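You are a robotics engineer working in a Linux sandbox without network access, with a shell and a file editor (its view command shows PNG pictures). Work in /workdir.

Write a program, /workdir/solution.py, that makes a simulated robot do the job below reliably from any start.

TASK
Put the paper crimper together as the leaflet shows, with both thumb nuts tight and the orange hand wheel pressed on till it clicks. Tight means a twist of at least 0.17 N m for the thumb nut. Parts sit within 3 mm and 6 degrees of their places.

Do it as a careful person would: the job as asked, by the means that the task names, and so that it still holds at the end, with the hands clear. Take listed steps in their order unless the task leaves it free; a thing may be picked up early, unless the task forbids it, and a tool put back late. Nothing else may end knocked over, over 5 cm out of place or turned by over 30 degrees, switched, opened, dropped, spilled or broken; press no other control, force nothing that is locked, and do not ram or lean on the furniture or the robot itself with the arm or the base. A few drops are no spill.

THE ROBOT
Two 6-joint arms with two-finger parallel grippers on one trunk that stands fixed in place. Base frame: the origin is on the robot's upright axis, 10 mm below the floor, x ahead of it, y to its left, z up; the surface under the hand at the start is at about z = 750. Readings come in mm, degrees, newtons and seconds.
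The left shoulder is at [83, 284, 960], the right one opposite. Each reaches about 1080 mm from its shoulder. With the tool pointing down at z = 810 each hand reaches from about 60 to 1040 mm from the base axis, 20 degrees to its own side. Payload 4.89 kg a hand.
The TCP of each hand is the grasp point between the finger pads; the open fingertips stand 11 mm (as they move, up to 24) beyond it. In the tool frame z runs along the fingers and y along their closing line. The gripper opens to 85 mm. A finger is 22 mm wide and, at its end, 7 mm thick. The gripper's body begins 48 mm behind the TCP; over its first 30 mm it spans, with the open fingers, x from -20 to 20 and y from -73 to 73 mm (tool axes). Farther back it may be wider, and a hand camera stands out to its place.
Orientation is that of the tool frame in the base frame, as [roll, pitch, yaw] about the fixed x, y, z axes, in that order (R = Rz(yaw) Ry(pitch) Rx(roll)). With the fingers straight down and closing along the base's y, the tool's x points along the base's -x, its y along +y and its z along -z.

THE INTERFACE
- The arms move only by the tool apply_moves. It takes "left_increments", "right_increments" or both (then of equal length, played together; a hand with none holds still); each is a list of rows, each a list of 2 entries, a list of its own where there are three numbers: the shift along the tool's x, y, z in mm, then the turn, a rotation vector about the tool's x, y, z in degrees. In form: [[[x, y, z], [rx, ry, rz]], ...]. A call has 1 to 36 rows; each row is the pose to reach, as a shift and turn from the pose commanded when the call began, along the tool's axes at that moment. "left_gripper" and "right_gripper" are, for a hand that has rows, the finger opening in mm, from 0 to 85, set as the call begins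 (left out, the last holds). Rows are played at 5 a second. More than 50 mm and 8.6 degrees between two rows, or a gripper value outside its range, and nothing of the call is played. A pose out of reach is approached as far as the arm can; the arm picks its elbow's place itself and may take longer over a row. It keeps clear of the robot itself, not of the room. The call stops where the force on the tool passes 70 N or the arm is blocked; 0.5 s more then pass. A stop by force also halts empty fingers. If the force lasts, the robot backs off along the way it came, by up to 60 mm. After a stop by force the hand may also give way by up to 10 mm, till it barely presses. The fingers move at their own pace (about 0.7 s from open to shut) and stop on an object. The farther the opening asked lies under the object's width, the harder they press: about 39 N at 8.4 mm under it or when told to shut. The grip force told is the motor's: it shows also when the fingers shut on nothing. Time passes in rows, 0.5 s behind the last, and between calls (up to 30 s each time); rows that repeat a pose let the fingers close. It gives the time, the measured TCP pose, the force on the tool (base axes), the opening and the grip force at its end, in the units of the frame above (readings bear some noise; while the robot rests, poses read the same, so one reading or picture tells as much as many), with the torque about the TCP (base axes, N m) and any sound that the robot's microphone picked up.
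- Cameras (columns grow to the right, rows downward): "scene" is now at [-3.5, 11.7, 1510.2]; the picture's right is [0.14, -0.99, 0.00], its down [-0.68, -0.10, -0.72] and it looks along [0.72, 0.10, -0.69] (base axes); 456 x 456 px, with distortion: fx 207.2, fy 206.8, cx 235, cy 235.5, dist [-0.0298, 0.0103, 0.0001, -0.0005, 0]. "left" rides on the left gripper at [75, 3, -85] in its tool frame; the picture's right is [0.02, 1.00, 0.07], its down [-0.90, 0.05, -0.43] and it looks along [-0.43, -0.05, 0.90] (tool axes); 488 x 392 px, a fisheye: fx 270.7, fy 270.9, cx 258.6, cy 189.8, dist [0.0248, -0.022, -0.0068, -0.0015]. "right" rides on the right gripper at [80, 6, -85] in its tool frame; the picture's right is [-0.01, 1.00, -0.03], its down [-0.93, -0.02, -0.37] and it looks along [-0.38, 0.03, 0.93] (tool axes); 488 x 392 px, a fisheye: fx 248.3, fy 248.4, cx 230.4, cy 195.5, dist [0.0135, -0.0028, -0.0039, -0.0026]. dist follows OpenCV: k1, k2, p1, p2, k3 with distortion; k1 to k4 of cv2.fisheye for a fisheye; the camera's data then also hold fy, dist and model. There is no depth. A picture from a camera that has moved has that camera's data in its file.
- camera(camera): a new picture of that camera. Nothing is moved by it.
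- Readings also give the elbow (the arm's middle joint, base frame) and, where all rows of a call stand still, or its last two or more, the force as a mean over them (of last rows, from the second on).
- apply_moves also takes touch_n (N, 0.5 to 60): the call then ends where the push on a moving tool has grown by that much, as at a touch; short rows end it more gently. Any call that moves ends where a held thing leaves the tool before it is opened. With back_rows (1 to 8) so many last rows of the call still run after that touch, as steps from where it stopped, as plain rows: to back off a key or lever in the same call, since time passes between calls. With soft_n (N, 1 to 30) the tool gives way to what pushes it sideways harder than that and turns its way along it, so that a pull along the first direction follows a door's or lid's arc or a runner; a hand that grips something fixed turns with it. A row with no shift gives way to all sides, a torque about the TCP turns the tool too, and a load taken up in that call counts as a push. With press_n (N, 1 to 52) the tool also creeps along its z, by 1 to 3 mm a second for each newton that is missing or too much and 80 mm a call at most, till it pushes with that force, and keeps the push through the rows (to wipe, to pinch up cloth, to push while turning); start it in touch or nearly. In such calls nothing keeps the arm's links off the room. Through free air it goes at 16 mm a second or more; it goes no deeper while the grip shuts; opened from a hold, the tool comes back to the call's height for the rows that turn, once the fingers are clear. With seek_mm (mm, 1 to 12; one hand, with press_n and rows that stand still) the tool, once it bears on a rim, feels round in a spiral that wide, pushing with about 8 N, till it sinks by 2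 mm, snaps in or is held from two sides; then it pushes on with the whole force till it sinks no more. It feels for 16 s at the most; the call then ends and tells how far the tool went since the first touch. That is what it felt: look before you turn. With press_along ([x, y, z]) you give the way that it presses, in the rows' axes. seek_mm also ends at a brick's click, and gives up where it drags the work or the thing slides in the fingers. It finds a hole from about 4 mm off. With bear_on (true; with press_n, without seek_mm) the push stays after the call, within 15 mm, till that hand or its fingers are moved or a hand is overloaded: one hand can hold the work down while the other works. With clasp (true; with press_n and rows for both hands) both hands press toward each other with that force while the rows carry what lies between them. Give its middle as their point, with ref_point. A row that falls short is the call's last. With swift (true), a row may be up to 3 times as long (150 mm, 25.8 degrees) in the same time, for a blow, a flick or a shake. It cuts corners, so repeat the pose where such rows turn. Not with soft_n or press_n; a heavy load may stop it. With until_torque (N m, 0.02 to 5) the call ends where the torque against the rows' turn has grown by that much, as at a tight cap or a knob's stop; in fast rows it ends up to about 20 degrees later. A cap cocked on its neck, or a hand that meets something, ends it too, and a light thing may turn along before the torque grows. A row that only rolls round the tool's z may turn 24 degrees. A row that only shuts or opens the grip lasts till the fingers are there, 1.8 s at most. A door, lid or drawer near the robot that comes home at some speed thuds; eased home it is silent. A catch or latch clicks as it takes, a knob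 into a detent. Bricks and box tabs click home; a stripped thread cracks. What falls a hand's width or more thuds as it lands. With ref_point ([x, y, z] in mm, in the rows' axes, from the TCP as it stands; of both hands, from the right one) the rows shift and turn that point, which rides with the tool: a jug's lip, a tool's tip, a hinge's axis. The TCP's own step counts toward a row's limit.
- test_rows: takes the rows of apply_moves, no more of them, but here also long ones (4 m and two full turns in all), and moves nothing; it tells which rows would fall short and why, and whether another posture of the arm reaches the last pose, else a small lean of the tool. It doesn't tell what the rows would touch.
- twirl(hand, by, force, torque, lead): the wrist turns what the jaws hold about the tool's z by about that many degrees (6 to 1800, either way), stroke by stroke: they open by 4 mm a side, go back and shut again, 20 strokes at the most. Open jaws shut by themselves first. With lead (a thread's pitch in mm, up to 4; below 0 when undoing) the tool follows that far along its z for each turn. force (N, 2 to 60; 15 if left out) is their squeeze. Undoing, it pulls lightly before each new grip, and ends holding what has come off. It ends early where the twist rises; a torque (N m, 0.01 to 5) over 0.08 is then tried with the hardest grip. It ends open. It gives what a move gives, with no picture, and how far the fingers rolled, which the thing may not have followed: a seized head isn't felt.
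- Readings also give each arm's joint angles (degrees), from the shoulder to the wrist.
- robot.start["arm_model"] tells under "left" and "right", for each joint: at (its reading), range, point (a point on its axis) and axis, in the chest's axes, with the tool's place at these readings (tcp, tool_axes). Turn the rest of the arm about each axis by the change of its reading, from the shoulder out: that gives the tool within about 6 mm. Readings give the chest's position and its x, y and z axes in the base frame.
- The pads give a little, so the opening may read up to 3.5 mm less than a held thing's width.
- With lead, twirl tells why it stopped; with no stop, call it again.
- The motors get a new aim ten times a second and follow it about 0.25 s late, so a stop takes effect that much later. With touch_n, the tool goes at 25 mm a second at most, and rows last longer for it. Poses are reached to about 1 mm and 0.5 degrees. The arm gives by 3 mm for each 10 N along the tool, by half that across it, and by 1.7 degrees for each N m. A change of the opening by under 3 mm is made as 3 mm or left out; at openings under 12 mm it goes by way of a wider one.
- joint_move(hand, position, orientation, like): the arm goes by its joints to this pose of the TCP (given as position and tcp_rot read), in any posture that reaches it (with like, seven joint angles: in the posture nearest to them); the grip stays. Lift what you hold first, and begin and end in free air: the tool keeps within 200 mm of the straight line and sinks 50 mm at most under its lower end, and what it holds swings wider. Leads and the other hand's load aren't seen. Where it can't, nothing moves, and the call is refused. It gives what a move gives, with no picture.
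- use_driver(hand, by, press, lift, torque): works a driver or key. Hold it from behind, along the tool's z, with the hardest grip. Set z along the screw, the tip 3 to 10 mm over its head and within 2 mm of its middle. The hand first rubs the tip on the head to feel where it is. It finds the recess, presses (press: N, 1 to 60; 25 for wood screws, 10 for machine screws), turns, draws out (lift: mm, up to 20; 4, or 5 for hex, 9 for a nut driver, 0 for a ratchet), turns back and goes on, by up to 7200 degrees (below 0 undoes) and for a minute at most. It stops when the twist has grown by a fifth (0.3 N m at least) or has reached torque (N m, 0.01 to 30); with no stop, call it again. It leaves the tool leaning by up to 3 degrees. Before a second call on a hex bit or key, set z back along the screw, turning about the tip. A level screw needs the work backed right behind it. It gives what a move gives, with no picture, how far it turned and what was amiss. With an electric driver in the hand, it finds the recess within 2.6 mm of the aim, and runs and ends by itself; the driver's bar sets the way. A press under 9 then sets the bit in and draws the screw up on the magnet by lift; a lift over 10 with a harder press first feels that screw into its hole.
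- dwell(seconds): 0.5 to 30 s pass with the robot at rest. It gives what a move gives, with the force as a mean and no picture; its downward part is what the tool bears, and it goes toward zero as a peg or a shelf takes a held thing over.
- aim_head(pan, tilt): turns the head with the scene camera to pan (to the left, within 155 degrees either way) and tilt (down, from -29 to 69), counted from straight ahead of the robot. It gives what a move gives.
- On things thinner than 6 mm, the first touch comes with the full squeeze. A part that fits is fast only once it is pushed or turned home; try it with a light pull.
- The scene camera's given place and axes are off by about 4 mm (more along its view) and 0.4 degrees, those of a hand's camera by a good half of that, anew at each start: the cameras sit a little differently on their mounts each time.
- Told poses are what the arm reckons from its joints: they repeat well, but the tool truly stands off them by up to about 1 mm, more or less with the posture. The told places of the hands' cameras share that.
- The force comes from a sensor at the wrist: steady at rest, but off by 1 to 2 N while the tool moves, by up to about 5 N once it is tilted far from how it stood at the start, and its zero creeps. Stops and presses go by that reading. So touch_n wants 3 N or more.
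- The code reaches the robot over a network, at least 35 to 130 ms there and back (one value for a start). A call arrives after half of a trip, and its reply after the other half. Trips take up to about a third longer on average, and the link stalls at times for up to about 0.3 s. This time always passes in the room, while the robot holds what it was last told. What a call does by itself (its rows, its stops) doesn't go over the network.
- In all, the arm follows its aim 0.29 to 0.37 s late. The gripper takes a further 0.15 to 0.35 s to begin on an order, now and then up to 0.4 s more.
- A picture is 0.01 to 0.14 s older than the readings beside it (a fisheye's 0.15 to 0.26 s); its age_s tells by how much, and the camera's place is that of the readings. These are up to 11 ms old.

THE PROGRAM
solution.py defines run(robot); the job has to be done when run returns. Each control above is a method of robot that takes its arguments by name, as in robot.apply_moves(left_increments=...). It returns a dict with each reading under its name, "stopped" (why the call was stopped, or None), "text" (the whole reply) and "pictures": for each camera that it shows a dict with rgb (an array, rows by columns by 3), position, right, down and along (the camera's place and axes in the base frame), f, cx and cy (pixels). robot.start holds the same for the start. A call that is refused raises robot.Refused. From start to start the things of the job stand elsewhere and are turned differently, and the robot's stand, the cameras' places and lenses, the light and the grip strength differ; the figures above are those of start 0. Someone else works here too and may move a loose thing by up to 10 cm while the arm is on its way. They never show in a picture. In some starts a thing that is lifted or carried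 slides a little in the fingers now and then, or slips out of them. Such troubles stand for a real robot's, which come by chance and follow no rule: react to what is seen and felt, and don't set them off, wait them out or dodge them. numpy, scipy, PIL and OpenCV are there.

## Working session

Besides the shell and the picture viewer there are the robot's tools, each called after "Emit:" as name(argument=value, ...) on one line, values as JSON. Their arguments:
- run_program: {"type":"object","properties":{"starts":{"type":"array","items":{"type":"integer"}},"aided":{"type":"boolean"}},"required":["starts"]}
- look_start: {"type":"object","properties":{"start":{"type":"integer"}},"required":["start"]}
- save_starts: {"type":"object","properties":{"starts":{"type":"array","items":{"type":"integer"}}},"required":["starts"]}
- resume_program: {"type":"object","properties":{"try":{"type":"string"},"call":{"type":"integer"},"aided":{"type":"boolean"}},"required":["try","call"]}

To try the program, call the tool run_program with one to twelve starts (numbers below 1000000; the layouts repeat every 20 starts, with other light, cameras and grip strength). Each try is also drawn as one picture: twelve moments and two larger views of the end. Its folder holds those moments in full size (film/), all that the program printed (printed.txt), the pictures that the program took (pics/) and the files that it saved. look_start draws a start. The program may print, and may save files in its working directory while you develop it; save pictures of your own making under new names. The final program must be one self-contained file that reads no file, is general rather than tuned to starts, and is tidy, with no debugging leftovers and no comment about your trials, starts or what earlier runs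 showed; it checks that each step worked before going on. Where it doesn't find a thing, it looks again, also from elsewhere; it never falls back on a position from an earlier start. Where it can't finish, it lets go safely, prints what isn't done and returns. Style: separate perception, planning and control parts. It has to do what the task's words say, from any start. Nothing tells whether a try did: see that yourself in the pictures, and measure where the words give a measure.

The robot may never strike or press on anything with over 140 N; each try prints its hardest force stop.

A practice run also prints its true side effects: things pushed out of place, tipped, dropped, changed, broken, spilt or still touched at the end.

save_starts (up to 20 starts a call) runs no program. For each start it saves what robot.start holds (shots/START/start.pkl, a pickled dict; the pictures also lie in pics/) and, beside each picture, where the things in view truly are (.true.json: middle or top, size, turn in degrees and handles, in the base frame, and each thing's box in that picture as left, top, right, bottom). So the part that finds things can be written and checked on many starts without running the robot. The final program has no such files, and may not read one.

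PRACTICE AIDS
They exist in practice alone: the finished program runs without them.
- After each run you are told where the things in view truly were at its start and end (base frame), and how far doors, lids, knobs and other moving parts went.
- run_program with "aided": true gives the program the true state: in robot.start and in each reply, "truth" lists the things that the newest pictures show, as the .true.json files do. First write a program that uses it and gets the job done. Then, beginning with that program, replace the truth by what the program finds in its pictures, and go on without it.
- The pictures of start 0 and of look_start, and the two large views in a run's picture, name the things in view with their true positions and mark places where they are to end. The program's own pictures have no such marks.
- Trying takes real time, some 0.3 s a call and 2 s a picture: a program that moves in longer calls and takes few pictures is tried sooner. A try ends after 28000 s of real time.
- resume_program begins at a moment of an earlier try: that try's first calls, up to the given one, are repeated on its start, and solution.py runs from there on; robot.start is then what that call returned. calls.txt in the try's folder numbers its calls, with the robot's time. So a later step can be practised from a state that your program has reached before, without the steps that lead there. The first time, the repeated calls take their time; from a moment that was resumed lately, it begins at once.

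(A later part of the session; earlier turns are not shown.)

View /workdir/o.png

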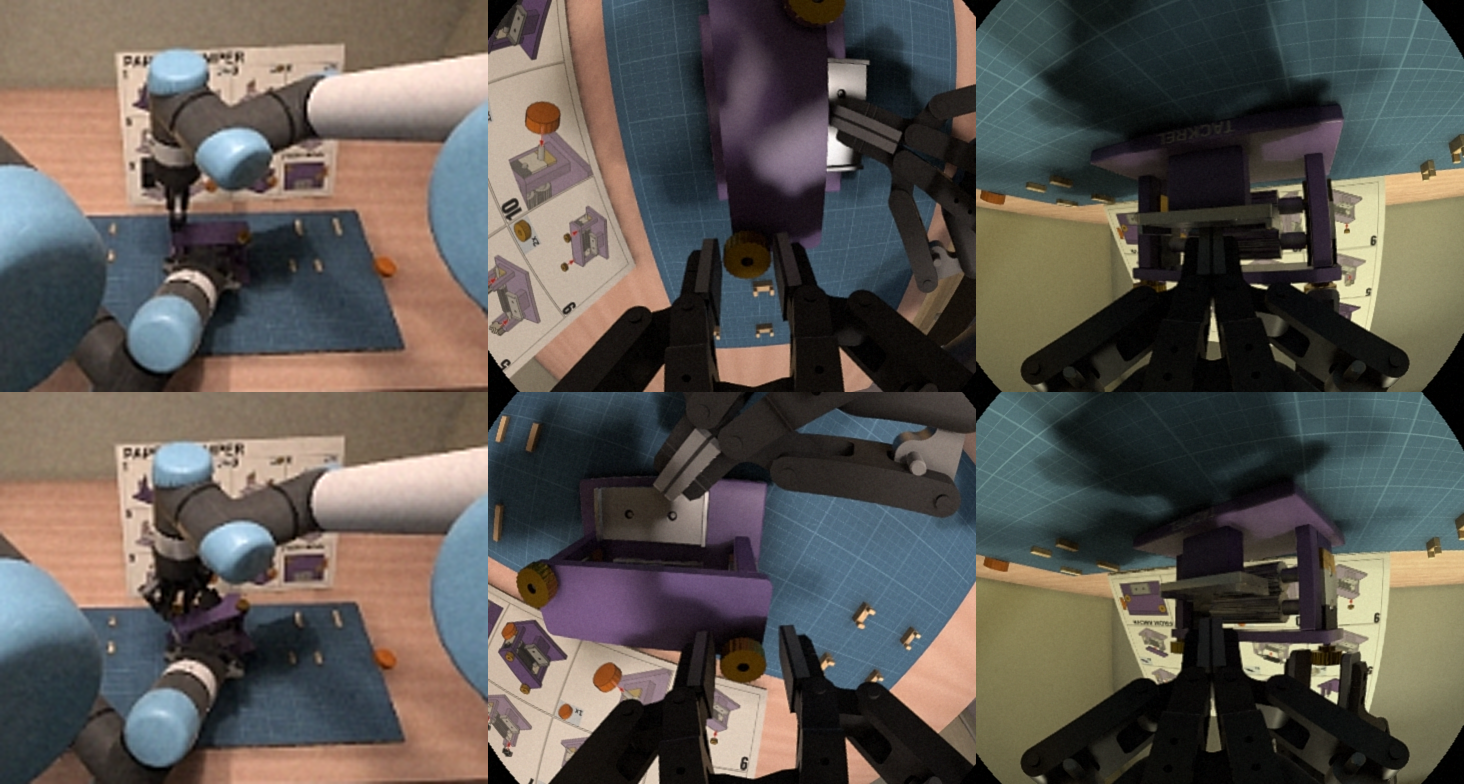

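```bash
cd /workdir && ls && wc -l src/*.py dev.py
```

```text
cal
cam.py
dev.py
last.sh
lib.py
mk.py
mkx.py
mont.py
o.png
o1.txt
o2.txt
old
pics
rep.sh
runs
seg.sh
shots
solution.py
src
src_025
start0
t20.py
t21.py
t22.py
t23.py
t24.py
t25.py
t26.py
t27.py
t28.py
t29.py
t30.py
t31.py
t32.py
t33.py
t40.py
t41.py
t42.py
t43.py
t44.py
t45.py
t46.py
t47.py
t48.py
t49.py
t50.py
v
x1.py
x_a.py
x_collect.py
xb.py
xl.py
  251 src/00_head.py
  162 src/10_kit.py
  262 src/20_vision.py
  300 src/30_bench.py
  187 src/40_planning.py
  153 src/50_control.py
  488 src/60_job.py
   73 dev.py
 1876 total
```

```bash
cd /workdir && cat src/60_job.py
```

```text
# ======================================================================================
# The job
# ======================================================================================

TABLE_HEIGHT = 755.0
TRAVEL_HEIGHT = 165.0
MOST_TRIES = 15
TIGHT = 0.17  # N m


class Load:
    """A part in a hand, with its pose in the tool's axes."""

    def __init__(self, hand, kind, held):
        self.hand, self.kind, self.held = hand, kind, held
        self.width, self.origin, self.first_sight = hand.opening, hand.pose, None

    @property
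    def pose(self):
        return self.hand.pose @ self.held

    def tool_for(self, place):
        return place @ inverse(self.held)

    @property
    def lost(self):
        return self.hand.opening < 4

    def check(self):
        if self.lost:
            raise Setback(f"the {self.kind.name} has left the fingers")

    def look(self):
        """A view past the part, which has to sit in the fingers as it did at first."""
        self.check()
        view, shape = self.hand.look(), self.kind.shape
        own = [view.relative_to(self.hand.pose)]
        before = self.first_sight.pose if self.first_sight else self.held
        fit = Fit(shape, own, refine(shape, own, before, [1.5, 0.3, 0.1, 0.2, 0.3, 0.3]))
        self.first_sight = self.first_sight or fit
        log('held', self, fit, before)
        if fit.support < max(0.5, self.first_sight.support - 0.17) or gap(fit.pose, before)[0] > 1.8:
            raise Setback("it has slid in the fingers")
        return view.past([(shape, self.pose)])


class Job:
    def __init__(self, robot):
        self.link = Link(robot)
        self.left, self.right = self.hands = [Hand(self.link, 0), Hand(self.link, 1)]
        self.bench = self.planner = self.load = None

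    def run(self):
        self.take_stock()
        tries = collections.Counter()
        while self.to_fit():
            kind = self.to_fit()[0]
            if tries[kind] >= MOST_TRIES:
                raise Setback(f"the {kind.name} could not be fitted")
            try:
                self.attempt(kind)
                tries[kind] += 1
            except Setback as setback:
                print(f"{kind.name}: {setback}")
                tries[kind] += setback.weight
        self.clear_hands()

    def to_fit(self):
        return [kind for kind in self.bench.kinds for _ in self.open_seats(kind)]

    def still_to_do(self):
        return "all parts" if self.bench is None else ", ".join(kind.name for kind in self.to_fit()) or "nothing"

    def give_up(self):
        for step in (self.free_hands, self.clear_hands) if self.bench else ():
            with contextlib.suppress(Setback):
                step()

    # ---------------------------------------------------------------------- getting about

    def lifted(self, tool):
        return moved(tool, max(self.bench.board[2, 3] + TRAVEL_HEIGHT - tool[2, 3], 0) * Z)

    def rise(self, hand):
        """Draws the hand out from among the things and up."""
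        stops, hand.way_out = [] if hand.way_out is None else [hand.way_out], None
        if stops or gap(hand.pose, self.lifted(hand.pose))[0] > 5:
            hand.go(*stops, self.lifted((stops or [hand.pose])[0]), step=25)

    def travel(self, hand, goal, opening=None):
        """Goes up, across and down."""
        self.rise(hand)
        hand.go(self.lifted(goal), goal, opening=opening)

    def park(self, hand):
        spot = pose(self.bench.board[:3, 3] + (-60, 320 * hand.side, 290), DOWN)
        if gap(hand.pose, spot)[0] > 10:
            self.travel(hand, spot)

    def make_way_for(self, hand):
        self.park(self.hands[1 - hand.arm])

    def clear_hands(self):
        for hand in sorted(self.hands, key=lambda h: h.pose[2, 3]):
            self.park(hand)

    def hand_near(self, place):
        return self.left if place[1] > self.bench.board[1, 3] else self.right

    def look_at(self, hand, target, distance, yaw, tilt):
        axes = pointing(heading(self.bench.board[:3, 1]) + yaw * hand.side, tilt)
        return self.look_from(hand, hand.aiming(target, distance, axes))

    def look_from(self, hand, tool):
        self.rise(hand)
        with contextlib.suppress(OutOfReach):
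            self.travel(hand, self.lifted(tool), WIDE_OPEN)
        return hand.look()

    def survey(self, hand, variant=0):
        """Views of this hand's half of the board."""
        spots = (((70, 85, 0, -5), (70, -125, 0, 0), (250, -125, 0, 15), (250, 85, 0, 0), (210, 70, -70, 0)),
                 ((40, 110, 70, -10), (40, -150, 70, 0), (200, -150, -70, 0), (330, -40, 30, -5), (200, 110, -70, -10)))
        return [self.look_at(hand, carry(self.bench.board, (-x * hand.side, y + 30, 0)), 290, yaw, tilt)
                for x, y, yaw, tilt in spots[variant]]

    # ---------------------------------------------------------------------- finding things

    def take_stock(self):
        """Finds the board and the frame, gauges the cameras on the frame, and finds the parts."""
        self.bench = Bench(*self.glance(), 1.0)
        self.clear_hands()
        calibration = None
        for hand in self.hands:
            middle = self.bench.frame[:3, 3] + 40 * Z
            views = [self.look_at(hand, middle, *aim) for aim in ((230, -80, -20), (200, -30, 20), (260, 30, -25), (200, 80, 15))]
            if calibration is None:
                fit, scale = find_frame(views, self.bench.frame[:3, 3], (0.92, 0.97, 1.02), fenced(-20, 20, 4))
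                if fit is None:
                    raise Setback("the frame is not to be seen")
                calibration = Calibration(fit.pose, scale)
            calibration.views += [(hand.arm, view) for view in views + self.survey(hand)]
            calibration.fit((5, 4, 3, 3, 2, 2))
            calibration.touches[hand.arm] = self.touch_pedestal(hand, calibration)
            self.park(hand)
        calibration.fit((2, 2, 1.5))
        for hand in self.hands:
            hand.offset, hand.mount_error = calibration.offsets[hand.arm], calibration.mount_error(hand.arm)
        views = [calibration.corrected(*entry) for entry in calibration.views]
        board = moved(self.bench.board, (calibration.frame[2, 3] - self.bench.board[2, 3]) * Z)
        board = refine(board_shape().scaled(calibration.scale), views, board, [30, 30, 0.01, 0.01, 0.01, 5], (16, 12, 8, 4, 2))
        self.bench = Bench(board, calibration.frame, calibration.scale)
        self.planner = Planner(self.bench)
        log('cal', self, calibration)
        if not self.bench.track_frame(views):
            raise Setback("the frame's edges are not to be made out")
        self.bench.update(views)

    def glance(self):
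        for pan, tilt in ((0, 50), (0, 40), (25, 50), (-25, 50)):
            self.link.do("aim_head", pan=pan, tilt=tilt)
            data = self.link.picture("scene")
            layout = rough_layout(View(Picture(data), told_camera(data)), TABLE_HEIGHT)
            if layout:
                return layout
        raise Setback("the board with the frame is not to be seen")

    def touch_pedestal(self, hand, calibration):
        top = carry(calibration.frame, calibration.scale * np.array([0, PEDESTAL_Y, PEDESTAL_TOP]))
        self.travel(hand, pose(top + (tip_reach(0) + 12) * Z, pointing(heading(calibration.frame[:3, 1]))), 0)
        if not hand.feel(-22 * Z, 4, 1.5):
            raise Setback("the frame's pedestal is not where it seemed to be")
        hand.play([moved(hand.pose, -Z)] * 2)
        return hand.pose[2, 3] - tip_reach(0)

    def view_frame(self, hand):
        """Measures the frame anew, from two sides. Gives the views."""
        self.make_way_for(hand)
        for distance in (215, 320, 215):
            middle = carry(self.bench.frame, (0, -10, 45))
            views = [self.look_at(hand, middle, distance, yaw, 0) for yaw in (-55, 55)]
            if self.bench.track_frame(views) and np.linalg.norm(carry(self.bench.frame, (0, -10, 45)) - middle) < 20:
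                return views
        raise Setback("the frame is not to be seen")

    def find(self, kind):
        """A loose part of this kind; if one of them is missing, the hands look round first."""
        for variant, hand in itertools.product((0, 1), sorted(self.hands, key=lambda h: h.pose[2, 3])):
            if not self.bench.missing(kind):
                break
            views = self.view_frame(hand)
            for seat in self.open_seats(kind):
                self.bench.seek_at_seat(kind, seat, views)
            if self.bench.missing(kind):
                self.bench.update(views + self.survey(hand, variant))
        for part in self.bench.loose:
            if part.kind is kind:
                return part
        raise NotFound("none is to be seen")

    # ---------------------------------------------------------------------- one part

    def open_seats(self, kind):
        return [seat for seat in kind.seats if not any(seat is taken for _, taken in self.bench.fitted)]

    def attempt(self, kind):
        """Brings a part into its seat or, if it lies awkwardly, to a better place."""
        if self.load is not None:
            hand = self.load.hand
            self.free_hands()
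            self.view_frame(hand)
        part = self.find(kind)
        hand = self.hand_near(part.place - 90 * Y * (kind.name == WHEEL))
        seat = min(self.open_seats(kind), key=lambda s: s[0, 3] * hand.side) if part.seat is None else part.seat
        self.make_way_for(hand)
        if part.seat is None or kind.name not in (NUT, WHEEL):
            pick = self.approach(hand, part, seat)
            self.take(hand, pick)
            if pick.goal is not None:
                self.lay_down(pick.goal)
                return
            self.line_up(seat)
        else:
            self.bench.loose.remove(part)
        if kind.name == WHEEL:
            self.press_wheel_on(seat)
        elif kind.name == NUT:
            self.screw_nut_on(hand, part, seat)
        else:
            self.insert(seat, 1.6)
            self.let_go()
        self.confirm(hand, kind, seat)

    def plan(self, hand, part, seat):
        handing_over = part.kind.name == WHEEL and hand is self.left
        pick = None if handing_over else self.planner.for_seat(hand, part, seat)
        pick = pick or self.planner.for_laying(hand, part, 0 if handing_over else hand.side)
        if pick is None:
            raise Setback(f"there is no room to grip the {part.kind.name}")
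        return pick

    def approach(self, hand, part, seat):
        """Looks at the part from close by, and ends with the open fingers over it."""
        for looks in range(3):
            pick = self.plan(hand, part, seat)
            hover = backed(pick.tool, HOVER)
            if looks and max(gap(hand.pose, hover)) < 14:
                return pick
            aside = pose(part.place, pointing(lean_and_yaw(hover[:3, :3])[1]))
            aside = min((aside @ pose((-30, 110 * side, 0)) for side in SIDES),
                        key=lambda p: np.linalg.norm(p[:3, 3] - carry(self.bench.board, (-120 * hand.side, -60, 0))))
            views = [self.look_from(hand, aside)]
            self.travel(hand, hover, pick.opening)
            views.append(hand.look())
            self.bench.update(views)
            if part not in self.bench.loose:
                raise Setback("it is not where it was")
        return self.plan(hand, part, seat)

    def reach_down(self, hand, tool, opening):
        """Brings the open fingers round a part, feeling their way."""
        if max(gap(hand.pose, backed(tool, HOVER))) > 14:
            self.travel(hand, backed(tool, HOVER), opening)
        hand.way_out = backed(tool, HOVER - 15)
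        hand.go(hand.way_out, opening=opening)
        for distance in (8, 0):
            if hand.feel(backed(tool, distance)[:3, 3] - hand.pose[:3, 3], 5, 5):
                raise Setback("the fingers met something")

    def take(self, hand, pick):
        kind = pick.part.kind
        self.planner.tried.append(pick.tool)
        self.reach_down(hand, pick.tool, pick.opening)
        if gap(hand.pose, pick.tool)[0] > 3 or not self.bench.lies_there(pick.part, hand.look()):
            raise Setback("it is not between the fingers")
        hand.grip(0)
        log('take', self, hand, pick)
        if not -3.5 < hand.opening - pick.grip.width < 1.5:
            hand.grip(pick.opening)
            raise Setback("the fingers did not close on it squarely")
        held = inverse(pick.grip.tool)
        held[[0, 2], 3] = (inverse(hand.pose) @ pick.pose)[[0, 2], 3]
        self.load = Load(hand, kind, held)
        self.bench.loose.remove(pick.part)
        hand.way_out = moved(hand.pose, 12 * Z)
        if pick.goal is None:
            self.load.look()

    def let_go(self):
        self.load.hand.grip(self.load.width + RELEASE)
        self.load = None

    def lay_down(self, tool):
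        load, hand = self.load, self.load.hand
        self.travel(hand, moved(tool, 45 * Z))
        load.check()
        hand.feel(-35 * Z, 5, 5) or hand.feel(-15 * Z, 4)
        self.bench.loose.append(Part(load.kind, load.pose))
        self.let_go()
        hand.way_out = backed(hand.pose, 30)

    def free_hands(self):
        """Lays down what is still held."""
        load = self.load
        if load is not None and not load.lost:
            tool = self.planner.laying(load.hand, Room(self.bench), load.kind, load.kind.faces[0],
                                       inverse(load.held), load.width, load.hand.side)
            self.lay_down(load.origin if tool is None else tool)
        self.load = None

    def line_up(self, seat):
        """Holds the part high over the way into its seat, sure of how it sits in the fingers and of the frame."""
        load, hand = self.load, self.load.hand

        def hover():
            self.travel(hand, self.lifted(self.before(seat, load.kind.lead + 20)))

        hover()
        if not self.bench.frame_stands(load.look()):
            self.view_frame(self.hands[1 - hand.arm])
            self.make_way_for(hand)
            hover()
            load.look()

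    def before(self, seat, distance):
        """The tool pose that holds the part that far before its seat."""
        return self.load.tool_for(self.bench.frame @ moved(seat, -distance * self.load.kind.way))

    def insert(self, seat, tolerance):
        """Brings the held part to its seat, or so near it; where it is held up, it feels round and starts anew."""
        load, hand, kind = self.load, self.load.hand, self.load.kind
        way = self.bench.frame[:3, :3] @ kind.way
        hand.way_out = self.before(seat, kind.lead + 14)
        hand.feel(hand.way_out[:3, 3] - hand.pose[:3, 3], 6, 5)
        for _ in range(2):
            load.look()
            hand.settle(self.before(seat, kind.lead + 4))
            self.push_toward(seat, way, tolerance)
            log('insert', self, '(0, 0)', self.short_of(seat))
            if self.short_of(seat) > max(kind.lead - 4, tolerance) and not kind.roller:
                hand.seek(way)
                log('insert', self, 'seek', self.short_of(seat))
            if self.short_of(seat) > tolerance or kind.roller:
                hand.wiggle(way, np.cross(way, self.bench.frame[:3, 1]) * (3.8 if kind.roller else 2.2))
                log('insert', self, 'wiggle', self.short_of(seat))
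            if self.short_of(seat) < -2 - tolerance:
                raise Setback("there is nothing to bear it in its seat")
            if self.short_of(seat) < tolerance:
                return
            hand.go(moved(hand.pose, min(self.short_of(seat) - kind.lead - 8, 0) * way), step=5)
        raise Setback("it does not go into its seat")

    def short_of(self, seat):
        """How far the held part has yet to go."""
        self.load.check()
        return (seat - inverse(self.bench.frame) @ self.load.pose)[:3, 3] @ self.load.kind.way

    def push_toward(self, seat, way, tolerance):
        """Pushes lightly for as long as the part gets on."""
        hand, before = self.load.hand, math.inf
        while tolerance < self.short_of(seat) < before - 0.7:
            before = self.short_of(seat)
            hand.feel((before + 3) * way, 4)
            self.load.check()
            hand.play([moved(hand.pose, 1.5 * way)] * 2)

    def confirm(self, hand, kind, seat):
        """Draws the hand back, and sees that the part sits in its seat, and the unfastened feed plate still in its own."""
        self.planner.tried.clear()
        self.bench.fitted.append((kind, seat))
        doubts = [entry for entry in self.bench.fitted if entry[1] is seat or entry[0].name == PLATE]
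        for looking in (hand, self.hands[1 - hand.arm]):
            views = self.view_frame(looking)
            doubts = [entry for entry in doubts if not self.bench.is_seated(*entry, views)]
            if not doubts:
                return
        self.bench.fitted = [entry for entry in self.bench.fitted if not any(entry is doubt for doubt in doubts)]
        raise Setback(f"the {doubts[0][0].name} is not seen in its seat")

    # ---------------------------------------------------------------------- nuts and wheel

    def screw_nut_on(self, hand, nut, seat):
        """Sets the nut on its stud, unless it is there already, runs it down and tightens it."""
        self.hold_down(self.hands[1 - hand.arm])
        if self.load is None:
            stud = moved(self.bench.frame @ seat, (nut.place - carry(self.bench.frame, seat[:3, 3])) * Z)
            centred = stud @ pose((tip_reach(NUT_FLATS) - 3) * Z, pointing(90))
            self.reach_down(hand, centred, NUT_FLATS + 14)
        else:
            self.insert(seat, nut.kind.lead - 3)
            centred = hand.pose @ pose(self.load.held[:3, 3] * (1, 1, 0))
            self.let_go()
        hand.settle(centred)
        for _ in range(6):
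            if self.link.do("twirl", hand=hand.name, by=1800, lead=0.8, torque=0.06) and self.tighten(hand):
                return
        raise Setback("it does not come tight")

    def hold_down(self, hand):
        """Bears on the feed plate with the shut fingertips, so that neither it nor the frame can move."""
        top = self.bench.frame @ pose(self.bench.scale * np.array([0, PEDESTAL_Y, PIN_TOP]), pointing(90 - 20 * hand.side, -52))
        over = moved(top, 7 * Z) @ pose((-11, 0, -tip_reach(0)))
        self.travel(hand, backed(over, 70), 0)
        hand.way_out = hand.pose
        hand.go(over, step=15)
        hand.settle(over)
        if not hand.feel(-12 * Z, 4):
            raise Setback("the feed plate is not under the fingertips")
        hand.bear_down(20)

    def tighten(self, hand):
        """Turns the nut on step by step, and tells whether it came tight. Gripped harder than need be, it chatters."""
        start, opening, tight = moved(hand.pose, vector=(45 - hand.wrist_turn(hand.pose)) * Z), hand.opening, False
        for squeeze in (4, 5.5, 8):
            hand.go(start)
            hand.settle(start)
            idle, twists = hand.reading("moment")[2], [0.0, 0.0]
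            hand.grip(NUT_FLATS * self.bench.scale - squeeze)
            ff = []
            while len(twists) < 24 and not tight:
                hand.play([hand.pose @ spin(angle * Z) for angle in (1.5, 3, 3)])
                twists.append(hand.reading("moment")[2] - idle)
                tight = np.mean(twists[-3:]) > 1.8 * TIGHT
                ff.append(int(hand.reading("finger_force")))
            log('twist', squeeze, np.round(twists[2:], 2).tolist(), ff)
            hand.grip(opening)
            if tight or np.mean(twists) < 0.2 * TIGHT:
                break
        return tight

    def press_wheel_on(self, seat):
        """Presses the wheel on with the right hand while the left fingertips back the shaft's other end."""
        self.set_fingertips(self.left, -SHORT_END)
        if self.load is not None:
            self.link.sounds.clear()
            self.insert(seat, self.load.kind.lead - 5)
            self.press_till_click()
            self.let_go()
        if not self.clicked():
            self.set_fingertips(self.right, LONG_END + 12)
            self.press_till_click()
        if not self.clicked():
            raise Setback("it has not clicked")

    def set_fingertips(self, hand, x):
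        """Brings the shut fingertips against what is about at this place on the long roller's axis."""
        frame = self.bench.frame
        inward = hand.side * frame[:3, 0]
        end = frame @ pose(self.bench.scale * np.array([x, 0, LOWER_AXIS]), pointing(90 + 90 * hand.side, 60))
        self.travel(hand, moved(end, -12 * inward) @ pose((-11, 0, -tip_reach(0))), 0)
        hand.way_out = moved(hand.pose, -10 * inward)
        hand.feel(16 * inward, 3, 1)

    def press_till_click(self):
        def apart():
            return gap(self.left.pose, self.right.pose)[0]

        idle, start, pushed = self.right.force, apart(), 0.0
        for _ in range(24):
            if self.clicked() or pushed > 54 or apart() < start - 12:
                break
            self.squeeze(5)
            pushed = (self.right.force - idle) @ self.bench.frame[:3, 0]
            log('press', self)
        log('pressed', float(pushed), start - apart())
        self.squeeze(-pushed - 3)

    def clicked(self):
        return any("snap" in sound or "click" in sound for sound in self.link.sounds)

    def squeeze(self, force):
        """Moves both hands toward each other along the shaft, by as much as they yield under this force."""
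        rows = {}
        for hand in self.hands:
            shift = GIVE * (hand.side * force * self.bench.frame[:3, 0] @ hand.pose[:3, :3])
            rows[hand.name + "_increments"] = [[(share * shift).tolist(), [0, 0, 0]] for share in (0.5, 1, 1)]
        self.link.do("apply_moves", **rows)


def run(robot):
    job = Job(robot)
    try:
        job.run()
    except Setback as setback:
        print(f"Not finished: {setback}. Still to be fitted: {job.still_to_do()}.")
        job.give_up()
```

```bash
cd /workdir && cat src/50_control.py
```

```text
# ======================================================================================
# Control: one hand's moves and senses
# ======================================================================================

WIDE_OPEN = 85.0
GIVE = np.array([0.15, 0.15, 0.3])  # mm that an arm yields per newton along its tool's axes


class Link:
    """The robot, with its latest readings and all that it has heard."""

    def __init__(self, robot):
        self.robot, self.readings, self.sounds = robot, robot.start, []

    def do(self, action, **arguments):
        """Tells whether the robot stopped before the action's end."""
        try:
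            self.readings = getattr(self.robot, action)(**arguments)
        except self.robot.Refused as refusal:
            raise Setback(f"the robot refused: {refusal}") from refusal
        if self.readings.get("heard"):
            self.sounds.append(str(self.readings["heard"]))
        return bool(self.readings["stopped"])

    def picture(self, camera):
        return self.robot.camera(camera=camera)["pictures"][camera]


class Hand:
    def __init__(self, link, arm):
        self.link, self.arm = link, arm
        self.name, self.side = (("left", 1), ("right", -1))[arm]
        start = link.robot.start
        model = start["arm_model"][self.name]
        self.shoulder = np.add(model["point"][0], start["chest position"])
        self.crank = np.subtract(model["point"][6], model["point"][0]) @ model["axis"][1]  # wrist beside the arm's plane
        self.offset, self.mount_error = np.zeros(3), np.eye(4)
        self.mount = inverse(self.pose) @ told_camera(start["pictures"][self.name])
        self.way_out = None  # where to go first when the hand is next called away

    def reading(self, name):
        return np.array(self.link.readings[f"{self.name}_{name}"], float)

    @property
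    def pose(self):
        axes = Rotation.from_euler("xyz", self.reading("tcp_rot"), degrees=True).as_matrix()
        return pose(self.offset + self.reading("position"), axes)

    @property
    def opening(self):
        return float(np.clip(self.reading("grip_width"), 0, WIDE_OPEN))

    @property
    def force(self):
        return self.reading("wrist_force")

    def wrist_turn(self, tool):
        """How far the wrist stands from the middle of its range at this pose."""
        out = (backed(tool, WRIST)[:3, 3] - self.shoulder)[:2]
        plane = heading(out) - math.degrees(math.asin(np.clip(self.crank / np.linalg.norm(out), -1, 1)))
        across = turn(plane * Z)[:, 1] @ tool[:3, :3]
        return -math.degrees(math.atan2(across[0], across[1]))

    def way(self, start, goal, step, angle_step=7):
        """Poses along a straight line, the wrist turning by way of the middle of its range."""
        (lean0, yaw0), (lean1, yaw1) = lean_and_yaw(start[:3, :3]), lean_and_yaw(goal[:3, :3])
        swing = self.wrist_turn(goal) - self.wrist_turn(start)
        swing += wrap(yaw1 - yaw0 - swing)
        angle = math.hypot(swing, np.linalg.norm(lean1 - lean0))
        count = max(1, math.ceil(gap(start, goal)[0] / step), math.ceil(angle / angle_step))
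        return [pose(start[:3, 3] + t * (goal[:3, 3] - start[:3, 3]),
                     turn(lean0 + t * (lean1 - lean0)) @ pointing(yaw0 + t * swing))
                for t in np.arange(1, count + 1) / count]

    def rows(self, poses):
        back = inverse(self.pose)
        return [[(back @ p)[:3, 3].tolist(), turn_vector((back @ p)[:3, :3]).tolist()] for p in poses]

    def can_reach(self, *goals):
        """Whether the arm could go from here through these poses."""
        poses = [self.pose]
        for goal in goals:
            poses += self.way(poses[-1], goal, 200, 40)
        reply = self.link.robot.test_rows(**{self.name + "_increments": self.rows(poses[1:])})
        log('reach', goals[-1], reply["text"])
        return "short" not in reply["text"]

    def play(self, poses, opening=None, **options):
        """Goes through the poses. Tells whether the robot stopped on the way."""
        for first in range(0, len(poses), 30):
            batch = poses[first:first + 30]
            arguments = {self.name + "_increments": self.rows(self.way(self.pose, batch[0], 48)[:-1] + batch)}
            if opening is not None:
                arguments[self.name + "_gripper"] = float(np.clip(opening, 0, WIDE_OPEN))
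            if self.link.do("apply_moves", **arguments, **options):
                return True
        return False

    def go(self, *goals, step=40.0, rest=1, opening=None):
        """Moves through free air, by straight lines from goal to goal."""
        poses = [self.pose]
        for goal in goals:
            poses += self.way(poses[-1], goal, step) + [goal]
        stopped = self.play(poses[1:] + [goals[-1]] * (rest - 1), opening)
        distance, angle = gap(self.pose, goals[-1])
        if stopped:
            raise Setback(f"the {self.name} hand was stopped: {self.link.readings['stopped']}")
        if distance > 8 or angle > 4:
            raise OutOfReach(f"the {self.name} hand fell short by {distance:.0f} mm and {angle:.0f} degrees")

    def settle(self, goal):
        """Moves a short way, and makes up for what the arm falls short by."""
        for _ in range(3):
            distance, angle = gap(self.pose, goal)
            if distance < 0.2 and angle < 0.15:
                break
            self.go(goal, step=10, rest=2)

    def feel(self, shift, force, step=2.0):
        """Moves until the push grows by that force. Tells whether it did."""
        goal = moved(self.pose, shift)
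        return self.play(self.way(self.pose, goal, step) + [goal], touch_n=force)

    def seek(self, way):
        """Bears on lightly and feels round in a small spiral till what is held sinks in."""
        self.play([self.pose] * 2, press_n=8, seek_mm=3, press_along=(way @ self.pose[:3, :3]).tolist())

    def wiggle(self, way, across):
        """Bears on lightly and moves a little to and fro."""
        self.play([moved(self.pose, share * across) for share in [*np.sin(fenced(0, 2 * np.pi, 0.25)), 0, 0]],
                  press_n=6, press_along=(way @ self.pose[:3, :3]).tolist())

    def bear_down(self, force):
        """Pushes down, and keeps pushing till this hand is next moved."""
        self.play([self.pose] * 3, press_n=force, press_along=(-self.pose[2, :3]).tolist(), bear_on=True)

    def grip(self, opening):
        self.play([self.pose], opening)
        self.rest()

    def rest(self):
        self.link.do("dwell", seconds=0.5)

    def aiming(self, target, distance, axes):
        """The tool pose with these axes whose camera looks at the target from that far."""
        return pose(target - axes @ carry(self.mount, distance * Z), axes)

    def look(self):
        data = self.link.picture(self.name)
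        camera = moved(told_camera(data) @ self.mount_error, self.offset)
        return View(Picture(data), camera, [(gripper_shape(self.opening), self.pose)])
```

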